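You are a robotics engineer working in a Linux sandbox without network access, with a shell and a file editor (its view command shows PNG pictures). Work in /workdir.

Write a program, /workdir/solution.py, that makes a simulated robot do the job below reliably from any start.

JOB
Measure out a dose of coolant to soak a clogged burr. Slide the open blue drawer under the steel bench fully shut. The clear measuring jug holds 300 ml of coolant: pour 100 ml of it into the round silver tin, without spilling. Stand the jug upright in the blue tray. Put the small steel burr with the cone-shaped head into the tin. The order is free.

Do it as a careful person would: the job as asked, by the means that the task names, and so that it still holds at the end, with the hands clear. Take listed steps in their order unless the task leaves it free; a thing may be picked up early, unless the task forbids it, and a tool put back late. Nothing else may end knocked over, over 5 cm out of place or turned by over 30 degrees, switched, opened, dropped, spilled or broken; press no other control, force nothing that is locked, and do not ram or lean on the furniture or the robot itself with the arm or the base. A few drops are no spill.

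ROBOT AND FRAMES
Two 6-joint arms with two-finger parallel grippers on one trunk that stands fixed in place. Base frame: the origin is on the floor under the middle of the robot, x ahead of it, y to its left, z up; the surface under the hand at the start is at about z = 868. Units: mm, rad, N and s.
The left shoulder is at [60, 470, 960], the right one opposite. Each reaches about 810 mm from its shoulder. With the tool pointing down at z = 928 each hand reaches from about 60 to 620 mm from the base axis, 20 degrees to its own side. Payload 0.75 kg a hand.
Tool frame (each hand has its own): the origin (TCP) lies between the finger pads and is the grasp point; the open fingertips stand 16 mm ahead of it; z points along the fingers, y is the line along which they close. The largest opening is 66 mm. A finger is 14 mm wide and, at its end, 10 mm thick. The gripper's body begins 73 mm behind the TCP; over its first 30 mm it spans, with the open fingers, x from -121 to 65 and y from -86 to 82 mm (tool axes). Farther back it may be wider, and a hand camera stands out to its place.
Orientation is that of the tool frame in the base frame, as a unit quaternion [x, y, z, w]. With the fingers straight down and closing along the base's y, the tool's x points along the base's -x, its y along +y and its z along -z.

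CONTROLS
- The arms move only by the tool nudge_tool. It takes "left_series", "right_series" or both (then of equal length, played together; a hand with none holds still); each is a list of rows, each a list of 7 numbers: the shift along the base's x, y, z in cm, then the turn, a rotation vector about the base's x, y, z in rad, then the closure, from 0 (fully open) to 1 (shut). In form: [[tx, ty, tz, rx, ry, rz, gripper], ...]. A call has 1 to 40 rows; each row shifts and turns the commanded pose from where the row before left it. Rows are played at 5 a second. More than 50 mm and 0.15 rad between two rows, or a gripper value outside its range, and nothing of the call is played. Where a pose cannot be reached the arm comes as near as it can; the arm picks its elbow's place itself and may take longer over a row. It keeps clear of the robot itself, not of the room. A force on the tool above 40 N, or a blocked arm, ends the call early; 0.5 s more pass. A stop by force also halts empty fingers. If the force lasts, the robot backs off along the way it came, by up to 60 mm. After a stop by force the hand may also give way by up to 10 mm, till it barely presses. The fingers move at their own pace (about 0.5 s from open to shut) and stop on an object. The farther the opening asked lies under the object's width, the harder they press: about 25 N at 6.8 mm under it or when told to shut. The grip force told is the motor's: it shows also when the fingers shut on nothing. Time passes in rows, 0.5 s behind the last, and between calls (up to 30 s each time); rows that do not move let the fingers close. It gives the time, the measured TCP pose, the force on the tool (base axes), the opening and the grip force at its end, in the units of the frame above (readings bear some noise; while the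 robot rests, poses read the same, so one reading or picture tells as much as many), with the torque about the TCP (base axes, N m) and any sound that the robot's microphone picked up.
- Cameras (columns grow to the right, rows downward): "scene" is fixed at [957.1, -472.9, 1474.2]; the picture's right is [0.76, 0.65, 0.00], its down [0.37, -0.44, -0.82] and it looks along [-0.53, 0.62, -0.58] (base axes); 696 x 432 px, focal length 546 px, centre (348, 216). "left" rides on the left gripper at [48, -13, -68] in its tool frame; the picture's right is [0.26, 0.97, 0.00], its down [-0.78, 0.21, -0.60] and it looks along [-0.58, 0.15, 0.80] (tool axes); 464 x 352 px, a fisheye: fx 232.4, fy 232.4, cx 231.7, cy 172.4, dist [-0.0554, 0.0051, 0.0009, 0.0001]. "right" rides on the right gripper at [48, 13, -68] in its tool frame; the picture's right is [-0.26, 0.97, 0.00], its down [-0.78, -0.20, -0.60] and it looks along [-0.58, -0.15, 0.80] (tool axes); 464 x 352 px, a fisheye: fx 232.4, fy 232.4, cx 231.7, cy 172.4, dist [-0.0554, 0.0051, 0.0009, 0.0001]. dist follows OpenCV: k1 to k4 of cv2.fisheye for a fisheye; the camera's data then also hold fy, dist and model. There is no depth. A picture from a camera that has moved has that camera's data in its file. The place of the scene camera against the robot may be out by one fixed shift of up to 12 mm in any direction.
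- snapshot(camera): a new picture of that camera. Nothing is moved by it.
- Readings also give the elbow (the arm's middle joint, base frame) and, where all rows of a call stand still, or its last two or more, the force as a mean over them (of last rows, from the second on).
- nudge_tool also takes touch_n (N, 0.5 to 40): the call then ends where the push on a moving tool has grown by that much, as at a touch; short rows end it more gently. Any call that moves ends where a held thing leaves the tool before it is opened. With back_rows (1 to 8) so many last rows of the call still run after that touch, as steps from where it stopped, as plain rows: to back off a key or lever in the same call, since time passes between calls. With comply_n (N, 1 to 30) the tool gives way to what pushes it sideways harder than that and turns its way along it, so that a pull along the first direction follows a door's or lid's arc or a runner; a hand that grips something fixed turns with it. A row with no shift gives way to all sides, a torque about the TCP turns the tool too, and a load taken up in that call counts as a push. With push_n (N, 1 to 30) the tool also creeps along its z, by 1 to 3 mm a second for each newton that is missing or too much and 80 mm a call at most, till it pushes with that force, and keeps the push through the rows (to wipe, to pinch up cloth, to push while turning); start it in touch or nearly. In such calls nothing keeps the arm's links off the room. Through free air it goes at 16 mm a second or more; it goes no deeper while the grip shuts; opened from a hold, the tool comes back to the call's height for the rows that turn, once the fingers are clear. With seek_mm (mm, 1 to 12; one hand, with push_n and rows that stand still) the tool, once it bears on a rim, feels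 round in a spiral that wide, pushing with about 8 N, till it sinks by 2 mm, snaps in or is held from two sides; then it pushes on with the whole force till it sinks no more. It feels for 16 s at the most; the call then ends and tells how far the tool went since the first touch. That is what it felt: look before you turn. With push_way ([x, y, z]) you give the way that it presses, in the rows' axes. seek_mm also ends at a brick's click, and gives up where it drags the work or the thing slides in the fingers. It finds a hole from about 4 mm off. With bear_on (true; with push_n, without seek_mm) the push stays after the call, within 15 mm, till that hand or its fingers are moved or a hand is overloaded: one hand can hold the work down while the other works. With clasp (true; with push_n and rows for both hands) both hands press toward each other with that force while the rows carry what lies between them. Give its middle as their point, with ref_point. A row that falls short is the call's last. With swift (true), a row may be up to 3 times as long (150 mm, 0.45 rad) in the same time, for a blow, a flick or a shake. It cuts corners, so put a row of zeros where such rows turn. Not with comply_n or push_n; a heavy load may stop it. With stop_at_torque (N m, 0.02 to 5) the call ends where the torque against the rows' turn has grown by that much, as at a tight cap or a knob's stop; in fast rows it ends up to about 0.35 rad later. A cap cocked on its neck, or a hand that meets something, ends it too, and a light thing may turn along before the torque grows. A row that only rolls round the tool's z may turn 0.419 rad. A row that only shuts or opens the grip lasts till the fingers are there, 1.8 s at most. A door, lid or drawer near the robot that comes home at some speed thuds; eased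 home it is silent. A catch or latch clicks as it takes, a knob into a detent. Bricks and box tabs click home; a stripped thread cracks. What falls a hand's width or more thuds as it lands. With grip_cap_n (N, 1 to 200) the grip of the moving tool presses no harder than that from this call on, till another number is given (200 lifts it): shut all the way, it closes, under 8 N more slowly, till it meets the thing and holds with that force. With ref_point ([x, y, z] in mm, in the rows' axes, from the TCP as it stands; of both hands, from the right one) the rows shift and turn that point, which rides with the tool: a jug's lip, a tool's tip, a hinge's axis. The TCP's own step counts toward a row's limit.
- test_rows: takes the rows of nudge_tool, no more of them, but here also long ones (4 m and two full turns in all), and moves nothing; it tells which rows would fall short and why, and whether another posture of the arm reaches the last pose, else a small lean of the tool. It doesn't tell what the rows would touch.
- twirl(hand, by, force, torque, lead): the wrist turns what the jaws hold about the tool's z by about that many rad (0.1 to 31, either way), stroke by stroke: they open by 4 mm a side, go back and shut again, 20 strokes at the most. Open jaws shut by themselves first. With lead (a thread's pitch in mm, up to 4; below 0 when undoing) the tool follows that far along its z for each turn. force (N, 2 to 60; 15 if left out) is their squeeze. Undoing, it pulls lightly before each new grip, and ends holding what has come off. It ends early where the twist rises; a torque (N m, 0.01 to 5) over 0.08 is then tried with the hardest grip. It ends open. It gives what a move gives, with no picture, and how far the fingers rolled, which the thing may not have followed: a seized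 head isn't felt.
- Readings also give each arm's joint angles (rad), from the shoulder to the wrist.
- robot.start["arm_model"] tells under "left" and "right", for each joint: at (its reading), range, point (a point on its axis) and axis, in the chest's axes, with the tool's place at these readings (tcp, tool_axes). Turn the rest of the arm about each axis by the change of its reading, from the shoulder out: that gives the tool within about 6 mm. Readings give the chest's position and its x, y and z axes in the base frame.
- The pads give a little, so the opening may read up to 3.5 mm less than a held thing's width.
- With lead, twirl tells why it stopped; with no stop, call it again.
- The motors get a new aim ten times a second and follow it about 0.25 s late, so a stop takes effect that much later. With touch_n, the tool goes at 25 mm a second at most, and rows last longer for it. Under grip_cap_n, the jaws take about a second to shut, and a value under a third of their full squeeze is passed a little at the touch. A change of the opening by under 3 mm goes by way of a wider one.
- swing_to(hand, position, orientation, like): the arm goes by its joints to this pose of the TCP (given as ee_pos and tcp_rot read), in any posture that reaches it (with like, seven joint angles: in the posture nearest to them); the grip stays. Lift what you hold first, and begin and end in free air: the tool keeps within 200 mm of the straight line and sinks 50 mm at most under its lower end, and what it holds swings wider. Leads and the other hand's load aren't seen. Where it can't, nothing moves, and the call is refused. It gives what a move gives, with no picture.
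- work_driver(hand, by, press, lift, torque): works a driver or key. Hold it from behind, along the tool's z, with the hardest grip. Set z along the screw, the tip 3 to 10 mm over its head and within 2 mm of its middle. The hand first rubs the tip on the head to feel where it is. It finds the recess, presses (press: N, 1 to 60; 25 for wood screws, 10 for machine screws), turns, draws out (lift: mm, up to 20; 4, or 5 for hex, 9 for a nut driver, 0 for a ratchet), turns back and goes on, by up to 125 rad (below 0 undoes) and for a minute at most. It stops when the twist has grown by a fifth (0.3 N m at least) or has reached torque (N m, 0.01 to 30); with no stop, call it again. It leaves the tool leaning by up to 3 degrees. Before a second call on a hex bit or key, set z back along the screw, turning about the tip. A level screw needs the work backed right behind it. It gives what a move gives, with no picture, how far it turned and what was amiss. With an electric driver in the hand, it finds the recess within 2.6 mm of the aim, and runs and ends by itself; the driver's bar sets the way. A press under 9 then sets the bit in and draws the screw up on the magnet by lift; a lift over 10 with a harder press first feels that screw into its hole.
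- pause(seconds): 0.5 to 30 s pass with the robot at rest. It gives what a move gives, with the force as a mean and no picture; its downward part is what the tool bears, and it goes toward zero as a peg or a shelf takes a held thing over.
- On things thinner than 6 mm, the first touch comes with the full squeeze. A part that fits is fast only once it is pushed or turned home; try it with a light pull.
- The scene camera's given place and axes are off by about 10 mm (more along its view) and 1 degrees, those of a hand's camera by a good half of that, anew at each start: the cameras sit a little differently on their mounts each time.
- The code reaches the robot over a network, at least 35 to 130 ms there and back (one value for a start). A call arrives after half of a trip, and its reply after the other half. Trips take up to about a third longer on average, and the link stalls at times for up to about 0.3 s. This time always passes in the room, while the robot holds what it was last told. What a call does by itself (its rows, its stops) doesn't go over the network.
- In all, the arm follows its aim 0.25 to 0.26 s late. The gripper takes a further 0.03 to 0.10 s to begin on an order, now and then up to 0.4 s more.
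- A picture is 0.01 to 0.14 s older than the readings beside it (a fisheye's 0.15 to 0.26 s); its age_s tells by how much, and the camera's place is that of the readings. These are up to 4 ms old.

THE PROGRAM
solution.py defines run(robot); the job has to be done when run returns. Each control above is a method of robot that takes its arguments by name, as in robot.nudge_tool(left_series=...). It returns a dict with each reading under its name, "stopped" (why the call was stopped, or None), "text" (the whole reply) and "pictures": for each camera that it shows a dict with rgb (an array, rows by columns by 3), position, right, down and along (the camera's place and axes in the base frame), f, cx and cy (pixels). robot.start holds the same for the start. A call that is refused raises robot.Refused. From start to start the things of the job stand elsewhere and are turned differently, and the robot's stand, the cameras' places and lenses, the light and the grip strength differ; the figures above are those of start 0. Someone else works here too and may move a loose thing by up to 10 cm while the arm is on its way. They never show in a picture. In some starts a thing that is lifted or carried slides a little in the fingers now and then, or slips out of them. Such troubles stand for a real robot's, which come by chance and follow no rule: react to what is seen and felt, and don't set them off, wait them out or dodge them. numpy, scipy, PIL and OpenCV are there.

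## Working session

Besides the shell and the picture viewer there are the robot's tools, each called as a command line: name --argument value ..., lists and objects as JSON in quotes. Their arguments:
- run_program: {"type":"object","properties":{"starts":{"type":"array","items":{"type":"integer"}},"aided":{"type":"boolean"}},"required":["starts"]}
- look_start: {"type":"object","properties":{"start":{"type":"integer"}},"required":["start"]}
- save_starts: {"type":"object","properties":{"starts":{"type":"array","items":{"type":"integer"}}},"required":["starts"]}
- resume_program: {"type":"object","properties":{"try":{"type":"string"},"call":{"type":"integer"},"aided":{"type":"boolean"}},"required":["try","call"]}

Start 0 reads:
time: 0.0
left_ee_pos: [259.3, 131.2, 1136.4]
left_tcp_rot: [0.0, 1.0, 0.005, -0.003]
left_force: [-1.0, -0.5, -0.7]
left_wrist_torque: [0.05, 0.02, 0.0]
left_grip_width: 66.1
left_gripper_force: 0.0
left_joint angles: [1.04, 0.169, 0.0, 1.096, 0.0, 1.888, 1.038]
left_elbow: [113.5, 375.5, 1247.1]
right_ee_pos: [280.4, -75.4, 1135.8]
right_tcp_rot: [0.0, 1.0, -0.005, -0.003]
right_force: [0.3, 0.7, 0.0]
right_wrist_torque: [-0.02, 0.0, 0.0]
right_grip_width: 66.1
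right_gripper_force: 0.1
right_joint angles: [1.061, 0.454, 0.0, 0.661, 0.0, 2.039, 1.059]
right_elbow: [147.6, -306.6, 1204.6]
chest position: [0.1, -0.1, 960.1]
chest axes: [[1.0, -0.0002, 0.0], [0.0002, 1.0, 0.0], [0.0, 0.0, 1.0]]
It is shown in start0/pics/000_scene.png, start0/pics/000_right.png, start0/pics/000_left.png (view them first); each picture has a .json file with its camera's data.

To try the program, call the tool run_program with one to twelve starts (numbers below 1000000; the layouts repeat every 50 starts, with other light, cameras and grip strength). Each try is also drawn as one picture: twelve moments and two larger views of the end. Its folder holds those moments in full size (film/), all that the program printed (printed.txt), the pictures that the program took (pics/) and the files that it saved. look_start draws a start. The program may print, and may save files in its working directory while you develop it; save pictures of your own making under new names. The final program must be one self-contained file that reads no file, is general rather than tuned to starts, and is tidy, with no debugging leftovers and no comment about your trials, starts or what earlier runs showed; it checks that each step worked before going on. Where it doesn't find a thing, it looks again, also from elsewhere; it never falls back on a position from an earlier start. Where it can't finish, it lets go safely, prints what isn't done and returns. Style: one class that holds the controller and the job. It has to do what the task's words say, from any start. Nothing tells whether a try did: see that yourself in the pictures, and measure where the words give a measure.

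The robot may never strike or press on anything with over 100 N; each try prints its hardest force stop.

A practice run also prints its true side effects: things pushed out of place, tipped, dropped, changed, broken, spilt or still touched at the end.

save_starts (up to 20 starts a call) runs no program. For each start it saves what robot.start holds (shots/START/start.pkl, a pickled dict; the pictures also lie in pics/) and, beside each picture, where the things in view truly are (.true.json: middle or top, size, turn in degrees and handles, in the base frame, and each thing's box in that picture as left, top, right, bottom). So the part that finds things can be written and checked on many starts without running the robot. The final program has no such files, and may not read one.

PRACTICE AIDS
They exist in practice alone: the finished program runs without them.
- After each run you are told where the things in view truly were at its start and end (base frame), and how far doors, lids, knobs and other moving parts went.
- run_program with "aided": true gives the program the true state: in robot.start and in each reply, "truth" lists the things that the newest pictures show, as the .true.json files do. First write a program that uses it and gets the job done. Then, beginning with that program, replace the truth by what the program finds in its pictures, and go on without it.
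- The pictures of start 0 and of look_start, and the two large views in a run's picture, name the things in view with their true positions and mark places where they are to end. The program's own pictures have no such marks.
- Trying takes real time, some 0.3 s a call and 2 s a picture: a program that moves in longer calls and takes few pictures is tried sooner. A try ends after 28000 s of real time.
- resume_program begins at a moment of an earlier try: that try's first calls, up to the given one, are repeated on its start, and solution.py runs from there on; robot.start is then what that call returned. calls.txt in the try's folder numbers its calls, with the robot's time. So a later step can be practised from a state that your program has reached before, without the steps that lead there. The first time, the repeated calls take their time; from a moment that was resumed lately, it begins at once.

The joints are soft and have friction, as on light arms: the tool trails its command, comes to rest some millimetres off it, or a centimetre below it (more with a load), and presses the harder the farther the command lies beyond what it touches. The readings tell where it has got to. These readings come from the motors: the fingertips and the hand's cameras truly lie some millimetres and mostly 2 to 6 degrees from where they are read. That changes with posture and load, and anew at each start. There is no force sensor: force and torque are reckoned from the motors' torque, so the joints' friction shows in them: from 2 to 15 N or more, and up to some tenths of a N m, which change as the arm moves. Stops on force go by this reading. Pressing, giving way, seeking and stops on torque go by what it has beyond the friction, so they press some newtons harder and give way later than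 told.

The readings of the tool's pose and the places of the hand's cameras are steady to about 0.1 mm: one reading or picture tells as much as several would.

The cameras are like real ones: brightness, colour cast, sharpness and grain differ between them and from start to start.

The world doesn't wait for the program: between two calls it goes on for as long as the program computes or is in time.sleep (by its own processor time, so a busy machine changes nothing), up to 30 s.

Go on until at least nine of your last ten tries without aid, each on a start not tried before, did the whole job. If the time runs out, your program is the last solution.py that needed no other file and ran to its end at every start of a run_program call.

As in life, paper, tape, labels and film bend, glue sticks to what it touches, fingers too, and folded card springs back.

```bash
cd /workdir; ls -laR . | head -50; cat start0/pics/*.json; nproc; free -g; python3 -c "import cv2, scipy, numpy, sys; print(cv2.__version__, scipy.__version__, numpy.__version__, sys.version)"; pip list 2>/dev/null
```

```text
.:
total 16
drwxr-xr-x  4 agent agent 4096 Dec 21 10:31 .
drwxr-xr-x 22 root  root  4096 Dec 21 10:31 ..
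drwxr-xr-x  2 agent agent 4096 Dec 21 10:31 pics
drwxr-xr-x  3 agent agent 4096 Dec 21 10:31 start0

./pics:
total 8
drwxr-xr-x 2 agent agent 4096 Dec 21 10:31 .
drwxr-xr-x 4 agent agent 4096 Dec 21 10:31 ..

./start0:
total 12
drwxr-xr-x 3 agent agent 4096 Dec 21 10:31 .
drwxr-xr-x 4 agent agent 4096 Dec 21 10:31 ..
drwxr-xr-x 2 agent agent 4096 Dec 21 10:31 pics

./start0/pics:
total 848
drwxr-xr-x 2 agent agent   4096 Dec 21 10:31 .
drwxr-xr-x 3 agent agent   4096 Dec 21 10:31 ..
-rw-r--r-- 1 agent agent    271 Jan  1  1970 000_left.json
-rw-r--r-- 1 agent agent 221953 Jan  1  1970 000_left.png
-rw-r--r-- 1 agent agent    271 Jan  1  1970 000_right.json
-rw-r--r-- 1 agent agent 206851 Jan  1  1970 000_right.png
-rw-r--r-- 1 agent agent    196 Jan  1  1970 000_scene.json
-rw-r--r-- 1 agent agent 412771 Jan  1  1970 000_scene.png
{"position": [212.6, 117.6, 1203.9], "right": [-0.2564, 0.9666, 0.0089], "down": [0.7784, 0.2011, 0.5947], "along": [0.573, 0.1593, -0.8039], "f": 232.4, "cx": 231.7, "cy": 172.4, "fy": 232.4, "dist": [-0.0554, 0.0051, 0.0009, 0.0001], "model": "fisheye", "age_s": 0.238}{"position": [234.3, -61.9, 1203.0], "right": [0.2543, 0.967, -0.0138], "down": [0.7793, -0.1965, 0.595], "along": [0.5726, -0.162, -0.8036], "f": 232.4, "cx": 231.7, "cy": 172.4, "fy": 232.4, "dist": [-0.0554, 0.0051, 0.0009, 0.0001], "model": "fisheye", "age_s": 0.219}{"position": [957.1, -472.9, 1474.2], "right": [0.7619, 0.6476, 0.0], "down": [0.3743, -0.4404, -0.8161], "along": [-0.5285, 0.6218, -0.5779], "f": 546.3, "cx": 348.0, "cy": 216.0, "age_s": 0.117}2
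               total        used        free      shared  buff/cache   available
Mem:               3           0           3           0           0           3
Swap:              0           0           0
4.12.0 1.16.1 2.3.5 3.13.15 (main, Aug  5 2026, 12:25:43) [GCC 15.3.0]
```

View /workdir/start0/pics/000_scene.png

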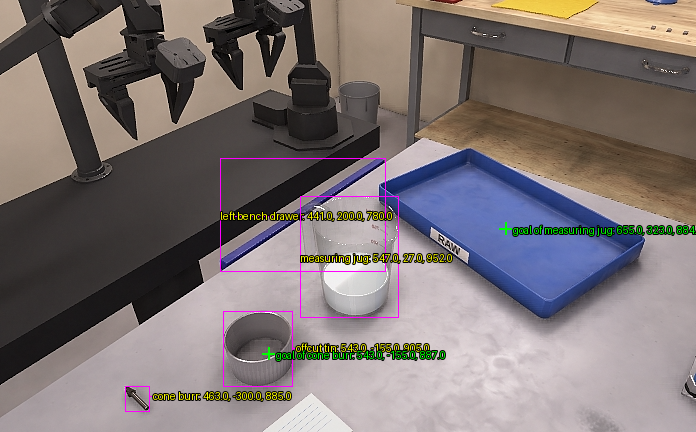

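View /workdir/start0/pics/000_right.png

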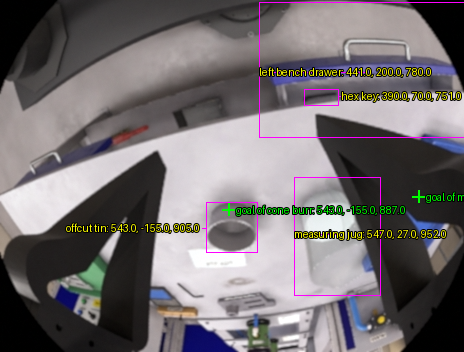

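View /workdir/start0/pics/000_left.png

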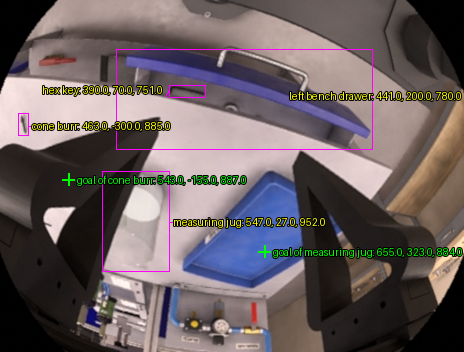

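save_starts --starts '[0,1,2,3,4,5,6,7,8,9,10,11,12,13,14,15,16,17,18,19]'

```text
shots/0: start.pkl, pics/000_scene.true.json, pics/000_right.true.json, pics/000_left.true.json
shots/1: start.pkl, pics/000_scene.true.json, pics/000_right.true.json, pics/000_left.true.json
shots/2: start.pkl, pics/000_scene.true.json, pics/000_right.true.json, pics/000_left.true.json
shots/3: start.pkl, pics/000_scene.true.json, pics/000_right.true.json, pics/000_left.true.json
shots/4: start.pkl, pics/000_scene.true.json, pics/000_right.true.json, pics/000_left.true.json
shots/5: start.pkl, pics/000_scene.true.json, pics/000_right.true.json, pics/000_left.true.json
shots/6: start.pkl, pics/000_scene.true.json, pics/000_right.true.json, pics/000_left.true.json
shots/7: start.pkl, pics/000_scene.true.json, pics/000_right.true.json, pics/000_left.true.json
shots/8: start.pkl, pics/000_scene.true.json, pics/000_right.true.json, pics/000_left.true.json
shots/9: start.pkl, pics/000_scene.true.json, pics/000_right.true.json, pics/000_left.true.json
shots/10: start.pkl, pics/000_scene.true.json, pics/000_right.true.json, pics/000_left.true.json
shots/11: start.pkl, pics/000_scene.true.json, pics/000_right.true.json, pics/000_left.true.json
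shots/12: start.pkl, pics/000_scene.true.json, pics/000_right.true.json, pics/000_left.true.json
shots/13: start.pkl, pics/000_scene.true.json, pics/000_right.true.json, pics/000_left.true.json
shots/14: start.pkl, pics/000_scene.true.json, pics/000_right.true.json, pics/000_left.true.json
shots/15: start.pkl, pics/000_scene.true.json, pics/000_right.true.json, pics/000_left.true.json
shots/16: start.pkl, pics/000_scene.true.json, pics/000_right.true.json, pics/000_left.true.json
shots/17: start.pkl, pics/000_scene.true.json, pics/000_right.true.json, pics/000_left.true.json
shots/18: start.pkl, pics/000_scene.true.json, pics/000_right.true.json, pics/000_left.true.json
shots/19: start.pkl, pics/000_scene.true.json, pics/000_right.true.json, pics/000_left.true.json
```

look_start --start 1

```text
time: 0.0
left_ee_pos: [282.2, 70.6, 1135.3]
left_tcp_rot: [0.001, 1.0, 0.006, -0.004]
left_force: [0.6, -0.6, 0.4]
left_wrist_torque: [-0.02, -0.01, -0.01]
left_grip_width: 66.0
left_gripper_force: 0.1
left_joint angles: [1.063, 0.49, 0.0, 0.602, 0.002, 2.065, 1.061]
left_elbow: [153.5, 302.0, 1196.0]
right_ee_pos: [284.6, -210.6, 1137.3]
right_tcp_rot: [-0.001, 1.0, -0.003, -0.003]
right_force: [-0.2, 0.1, -0.1]
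right_wrist_torque: [-0.04, -0.01, -0.04]
right_grip_width: 66.0
right_gripper_force: 0.0
right_joint angles: [0.857, -0.016, 0.0, 1.33, 0.0, 1.838, 0.853]
right_elbow: [95.9, -428.0, 1260.7]
chest position: [-0.0, 0.0, 960.0]
chest axes: [[1.0, 0.0, 0.0], [0.0, 1.0, 0.0], [0.0, 0.0, 1.0]]
pictures: runs/002_start1/pics/000_scene.png, runs/002_start1/pics/000_right.png, runs/002_start1/pics/000_left.png
```

save_starts --starts '[20,21,22,23,24,25,26,27,28,29,30,31,32,33,34,35,36,37,38,39]'

```text
shots/20: start.pkl, pics/000_scene.true.json, pics/000_right.true.json, pics/000_left.true.json
shots/21: start.pkl, pics/000_scene.true.json, pics/000_right.true.json, pics/000_left.true.json
shots/22: start.pkl, pics/000_scene.true.json, pics/000_right.true.json, pics/000_left.true.json
shots/23: start.pkl, pics/000_scene.true.json, pics/000_right.true.json, pics/000_left.true.json
shots/24: start.pkl, pics/000_scene.true.json, pics/000_right.true.json, pics/000_left.true.json
shots/25: start.pkl, pics/000_scene.true.json, pics/000_right.true.json, pics/000_left.true.json
shots/26: start.pkl, pics/000_scene.true.json, pics/000_right.true.json, pics/000_left.true.json
shots/27: start.pkl, pics/000_scene.true.json, pics/000_right.true.json, pics/000_left.true.json
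shots/28: start.pkl, pics/000_scene.true.json, pics/000_right.true.json, pics/000_left.true.json
shots/29: start.pkl, pics/000_scene.true.json, pics/000_right.true.json, pics/000_left.true.json
shots/30: start.pkl, pics/000_scene.true.json, pics/000_right.true.json, pics/000_left.true.json
shots/31: start.pkl, pics/000_scene.true.json, pics/000_right.true.json, pics/000_left.true.json
shots/32: start.pkl, pics/000_scene.true.json, pics/000_right.true.json, pics/000_left.true.json
shots/33: start.pkl, pics/000_scene.true.json, pics/000_right.true.json, pics/000_left.true.json
shots/34: start.pkl, pics/000_scene.true.json, pics/000_right.true.json, pics/000_left.true.json
shots/35: start.pkl, pics/000_scene.true.json, pics/000_right.true.json, pics/000_left.true.json
shots/36: start.pkl, pics/000_scene.true.json, pics/000_right.true.json, pics/000_left.true.json
shots/37: start.pkl, pics/000_scene.true.json, pics/000_right.true.json, pics/000_left.true.json
shots/38: start.pkl, pics/000_scene.true.json, pics/000_right.true.json, pics/000_left.true.json
shots/39: start.pkl, pics/000_scene.true.json, pics/000_right.true.json, pics/000_left.true.json
```

```bash
cd /workdir; cat shots/0/pics/*.true.json; python3 -c "
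import pickle,pprint
d=pickle.load(open('shots/0/start.pkl','rb'))
for k,v in d.items():
    if k=='pictures':
        for c,p in v.items(): print(c,{a:(b if a!='rgb' else b.shape) for a,b in p.items()})
    else: print(k, pprint.pformat(v,width=200))
"
```

```text
{"time_s": 0.0, "things": [{"name": "left bench drawer", "centre": [441.0, 200.0, 780.0], "handles": [[262.0, 200.0, 800.0]], "moves": "slides", "axis": [-1.0, 0.0, 0.0], "now": 60.0, "shut_open": [0.0, 360.0], "box": [116, 49, 372, 149]}, {"name": "measuring jug", "centre": [547.0, 27.0, 952.0], "size": [173.0, 120.0, 145.0], "yaw": 180.0, "tilt": 0, "foot_top_z": [880.0, 1025.0], "handles": [[467.0, 27.0, 960.0]], "box": [102, 171, 169, 271]}, {"name": "offcut tin", "centre": [543.0, -155.0, 905.0], "size": [90.0, 88.0, 50.0], "yaw": -164.0, "tilt": 0, "foot_top_z": [880.0, 930.0]}, {"name": "raw tray", "top": [655.0, 323.0, 884.0], "size": [392.0, 242.0], "yaw": -15.0}, {"name": "cone burr", "centre": [463.0, -300.0, 885.0], "size": [11.0, 11.0, 50.0], "yaw": -90.0, "tilt": 86, "foot_top_z": [878.0, 892.0], "box": [18, 113, 28, 135]}, {"name": "hex key", "centre": [390.0, 70.0, 751.0], "size": [74.0, 29.0, 4.0], "yaw": -90.0, "tilt": 0, "foot_top_z": [749.0, 753.0], "handles": [[378.0, 77.0, 751.0]], "box": [169, 85, 205, 97]}]}{"time_s": 0.0, "things": [{"name": "left bench drawer", "centre": [441.0, 200.0, 780.0], "handles": [[262.0, 200.0, 800.0]], "moves": "slides", "axis": [-1.0, 0.0, 0.0], "now": 60.0, "shut_open": [0.0, 360.0], "box": [259, 2, 475, 137]}, {"name": "measuring jug", "centre": [547.0, 27.0, 952.0], "size": [173.0, 120.0, 145.0], "yaw": 180.0, "tilt": 0, "foot_top_z": [880.0, 1025.0], "handles": [[467.0, 27.0, 960.0]], "box": [294, 177, 380, 295]}, {"name": "offcut tin", "centre": [543.0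, -155.0, 905.0], "size": [90.0, 88.0, 50.0], "yaw": -164.0, "tilt": 0, "foot_top_z": [880.0, 930.0], "box": [206, 202, 257, 252]}, {"name": "raw tray", "top": [655.0, 323.0, 884.0], "size": [392.0, 242.0], "yaw": -15.0}, {"name": "cone burr", "centre": [463.0, -300.0, 885.0], "size": [11.0, 11.0, 50.0], "yaw": -90.0, "tilt": 86, "foot_top_z": [878.0, 892.0]}, {"name": "hex key", "centre": [390.0, 70.0, 751.0], "size": [74.0, 29.0, 4.0], "yaw": -90.0, "tilt": 0, "foot_top_z": [749.0, 753.0], "handles": [[378.0, 77.0, 751.0]], "box": [304, 89, 338, 105]}]}{"time_s": 0.0, "things": [{"name": "left bench drawer", "centre": [441.0, 200.0, 780.0], "handles": [[262.0, 200.0, 800.0]], "moves": "slides", "axis": [-1.0, 0.0, 0.0], "now": 60.0, "shut_open": [0.0, 360.0], "box": [220, 158, 385, 271]}, {"name": "measuring jug", "centre": [547.0, 27.0, 952.0], "size": [173.0, 120.0, 145.0], "yaw": 180.0, "tilt": 0, "foot_top_z": [880.0, 1025.0], "handles": [[467.0, 27.0, 960.0]], "box": [300, 196, 398, 317]}, {"name": "offcut tin", "centre": [543.0, -155.0, 905.0], "size": [90.0, 88.0, 50.0], "yaw": -164.0, "tilt": 0, "foot_top_z": [880.0, 930.0], "box": [223, 311, 292, 386]}, {"name": "raw tray", "top": [655.0, 323.0, 884.0], "size": [392.0, 242.0], "yaw": -15.0}, {"name": "cone burr", "centre": [463.0, -300.0, 885.0], "size": [11.0, 11.0, 50.0], "yaw": -90.0, "tilt": 86, "foot_top_z": [878.0, 892.0], "box": [125, 386, 149, 411]}, {"name": "hex key", "centre": [390.0, 70.0, 751.0], "size": [74.0, 29.0, 4.0], "yaw": -90.0, "tilt": 0, "foot_top_z": [749.0, 753.0], "handles": [[378.0, 77.0, 751.0]]}]}stopped None
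text ('time: 0.0\n'
 'left_ee_pos: [259.3, 131.2, 1136.4]\n'
 'left_tcp_rot: [0.0, 1.0, 0.005, -0.003]\n'
 'left_force: [-1.0, -0.5, -0.7]\n'
 'left_wrist_torque: [0.05, 0.02, 0.0]\n'
 'left_grip_width: 66.1\n'
 'left_gripper_force: 0.0\n'
 'left_joint angles: [1.04, 0.169, 0.0, 1.096, 0.0, 1.888, 1.038]\n'
 'left_elbow: [113.5, 375.5, 1247.1]\n'
 'right_ee_pos: [280.4, -75.4, 1135.8]\n'
 'right_tcp_rot: [0.0, 1.0, -0.005, -0.003]\n'
 'right_force: [0.3, 0.7, 0.0]\n'
 'right_wrist_torque: [-0.02, 0.0, 0.0]\n'
 'right_grip_width: 66.1\n'
 'right_gripper_force: 0.1\n'
 'right_joint angles: [1.061, 0.454, 0.0, 0.661, 0.0, 2.039, 1.059]\n'
 'right_elbow: [147.6, -306.6, 1204.6]\n'
 'chest position: [0.1, -0.1, 960.1]\n'
 'chest axes: [[1.0, -0.0002, 0.0], [0.0002, 1.0, 0.0], [0.0, 0.0, 1.0]]')
time 0.0
left_ee_pos [259.3, 131.2, 1136.4]
left_tcp_rot [0.0, 1.0, 0.005, -0.003]
left_force [-1.0, -0.5, -0.7]
left_wrist_torque [0.05, 0.02, 0.0]
left_grip_width 66.1
left_gripper_force 0.0
left_joint angles [1.04, 0.169, 0.0, 1.096, 0.0, 1.888, 1.038]
left_elbow [113.5, 375.5, 1247.1]
right_ee_pos [280.4, -75.4, 1135.8]
right_tcp_rot [0.0, 1.0, -0.005, -0.003]
right_force [0.3, 0.7, 0.0]
right_wrist_torque [-0.02, 0.0, 0.0]
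right_grip_width 66.1
right_gripper_force 0.1
right_joint angles [1.061, 0.454, 0.0, 0.661, 0.0, 2.039, 1.059]
right_elbow [147.6, -306.6, 1204.6]
chest position [0.1, -0.1, 960.1]
chest axes [[1.0, -0.0002, 0.0], [0.0002, 1.0, 0.0], [0.0, 0.0, 1.0]]
scene {'position': array([ 957.1, -472.9, 1474.2]), 'right': array([0.7619, 0.6476, 0.    ]), 'down': array([ 0.3743, -0.4404, -0.8161]), 'along': array([-0.5285,  0.6218, -0.5779]), 'f': 546.3, 'cx': 348.0, 'cy': 216.0, 'age_s': 0.117, 'rgb': (432, 696, 3)}
right {'position': array([ 234.3,  -61.9, 1203. ]), 'right': array([ 0.2543,  0.967 , -0.0138]), 'down': array([ 0.7793, -0.1965,  0.595 ]), 'along': array([ 0.5726, -0.162 , -0.8036]), 'f': 232.4, 'cx': 231.7, 'cy': 172.4, 'fy': 232.4, 'dist': array([-0.0554,  0.0051,  0.0009,  0.0001]), 'model': 'fisheye', 'age_s': 0.219, 'rgb': (352, 464, 3)}
left {'position': array([ 212.6,  117.6, 1203.9]), 'right': array([-0.2564,  0.9666,  0.0089]), 'down': array([0.7784, 0.2011, 0.5947]), 'along': array([ 0.573 ,  0.1593, -0.8039]), 'f': 232.4, 'cx': 231.7, 'cy': 172.4, 'fy': 232.4, 'dist': array([-0.0554,  0.0051,  0.0009,  0.0001]), 'model': 'fisheye', 'age_s': 0.238, 'rgb': (352, 464, 3)}
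arm_model {'left': {'at': [1.03987, 0.16912, 0.0, 1.09537, -0.00052, 1.88827, 1.03899],
          'axis': [[0.0, 0.0, -1.0], [0.8624, 0.5063, 0.0], [0.0, 0.0, 0.0], [0.8624, 0.5063, 0.0], [-0.4828, 0.8222, -0.3014], [0.8623, 0.5064, 0.0005], [0.0053, -0.0099, 0.9999]],
          'point': [[60.0, 470.0, -48.0], [60.0, 470.0, 0.0], [60.0, 470.0, 0.0], [115.3, 375.8, 285.7], [211.8, 211.4, 346.0], [260.1, 129.1, 376.1], [259.6, 130.2, 271.4]],
          'range': [[-3.05433, 3.05433], [-1.81514, 1.22173], [0.0, 0.0], [0.03491, 3.10669], [-3.05433, 3.05433], [-1.8326, 2.19911], [-3.05433, 3.05433]],
          'slides': [False, False, False, False, False, False, False],
          'tcp': [259.1, 131.1, 176.4],
          'tool_axes': [[-1.0, -0.0001, 0.0045], [0.0, 1.0, 0.0099], [-0.0045, 0.0099, -0.9999]]},
 'right': {'at': [1.06168, 0.45361, 0.0, 0.66165, 0.00017, 2.03854, 1.05994],
           'axis': [[0.0, 0.0, 1.0], [-0.8732, 0.4874, 0.0], [0.0, 0.0, 0.0], [-0.8732, 0.4874, 0.0], [0.4377, 0.7842, 0.4399], [-0.8732, 0.4873, 0.0001], [-0.0061, -0.0107, -0.9999]],
           'point': [[60.0, -470.0, -48.1], [60.0, -470.0, 0.0], [60.0, -470.0, 0.0], [150.2, -308.4, 243.6], [237.7, -151.6, 331.5], [281.5, -73.2, 375.5], [280.8, -74.3, 270.8]],
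           'range': [[-3.05433, 3.05433], [-1.81514, 1.22173], [0.0, 0.0], [0.03491, 3.10669], [-3.05433, 3.05433], [-1.8326, 2.19911], [-3.05433, 3.05433]],
           'slides': [False, False, False, False, False, False, False],
           'tcp': [280.3, -75.3, 175.8],
           'tool_axes': [[-1.0, -0.001, 0.0053], [-0.0011, 0.9999, -0.0107], [-0.0053, -0.0107, -0.9999]]}}
```

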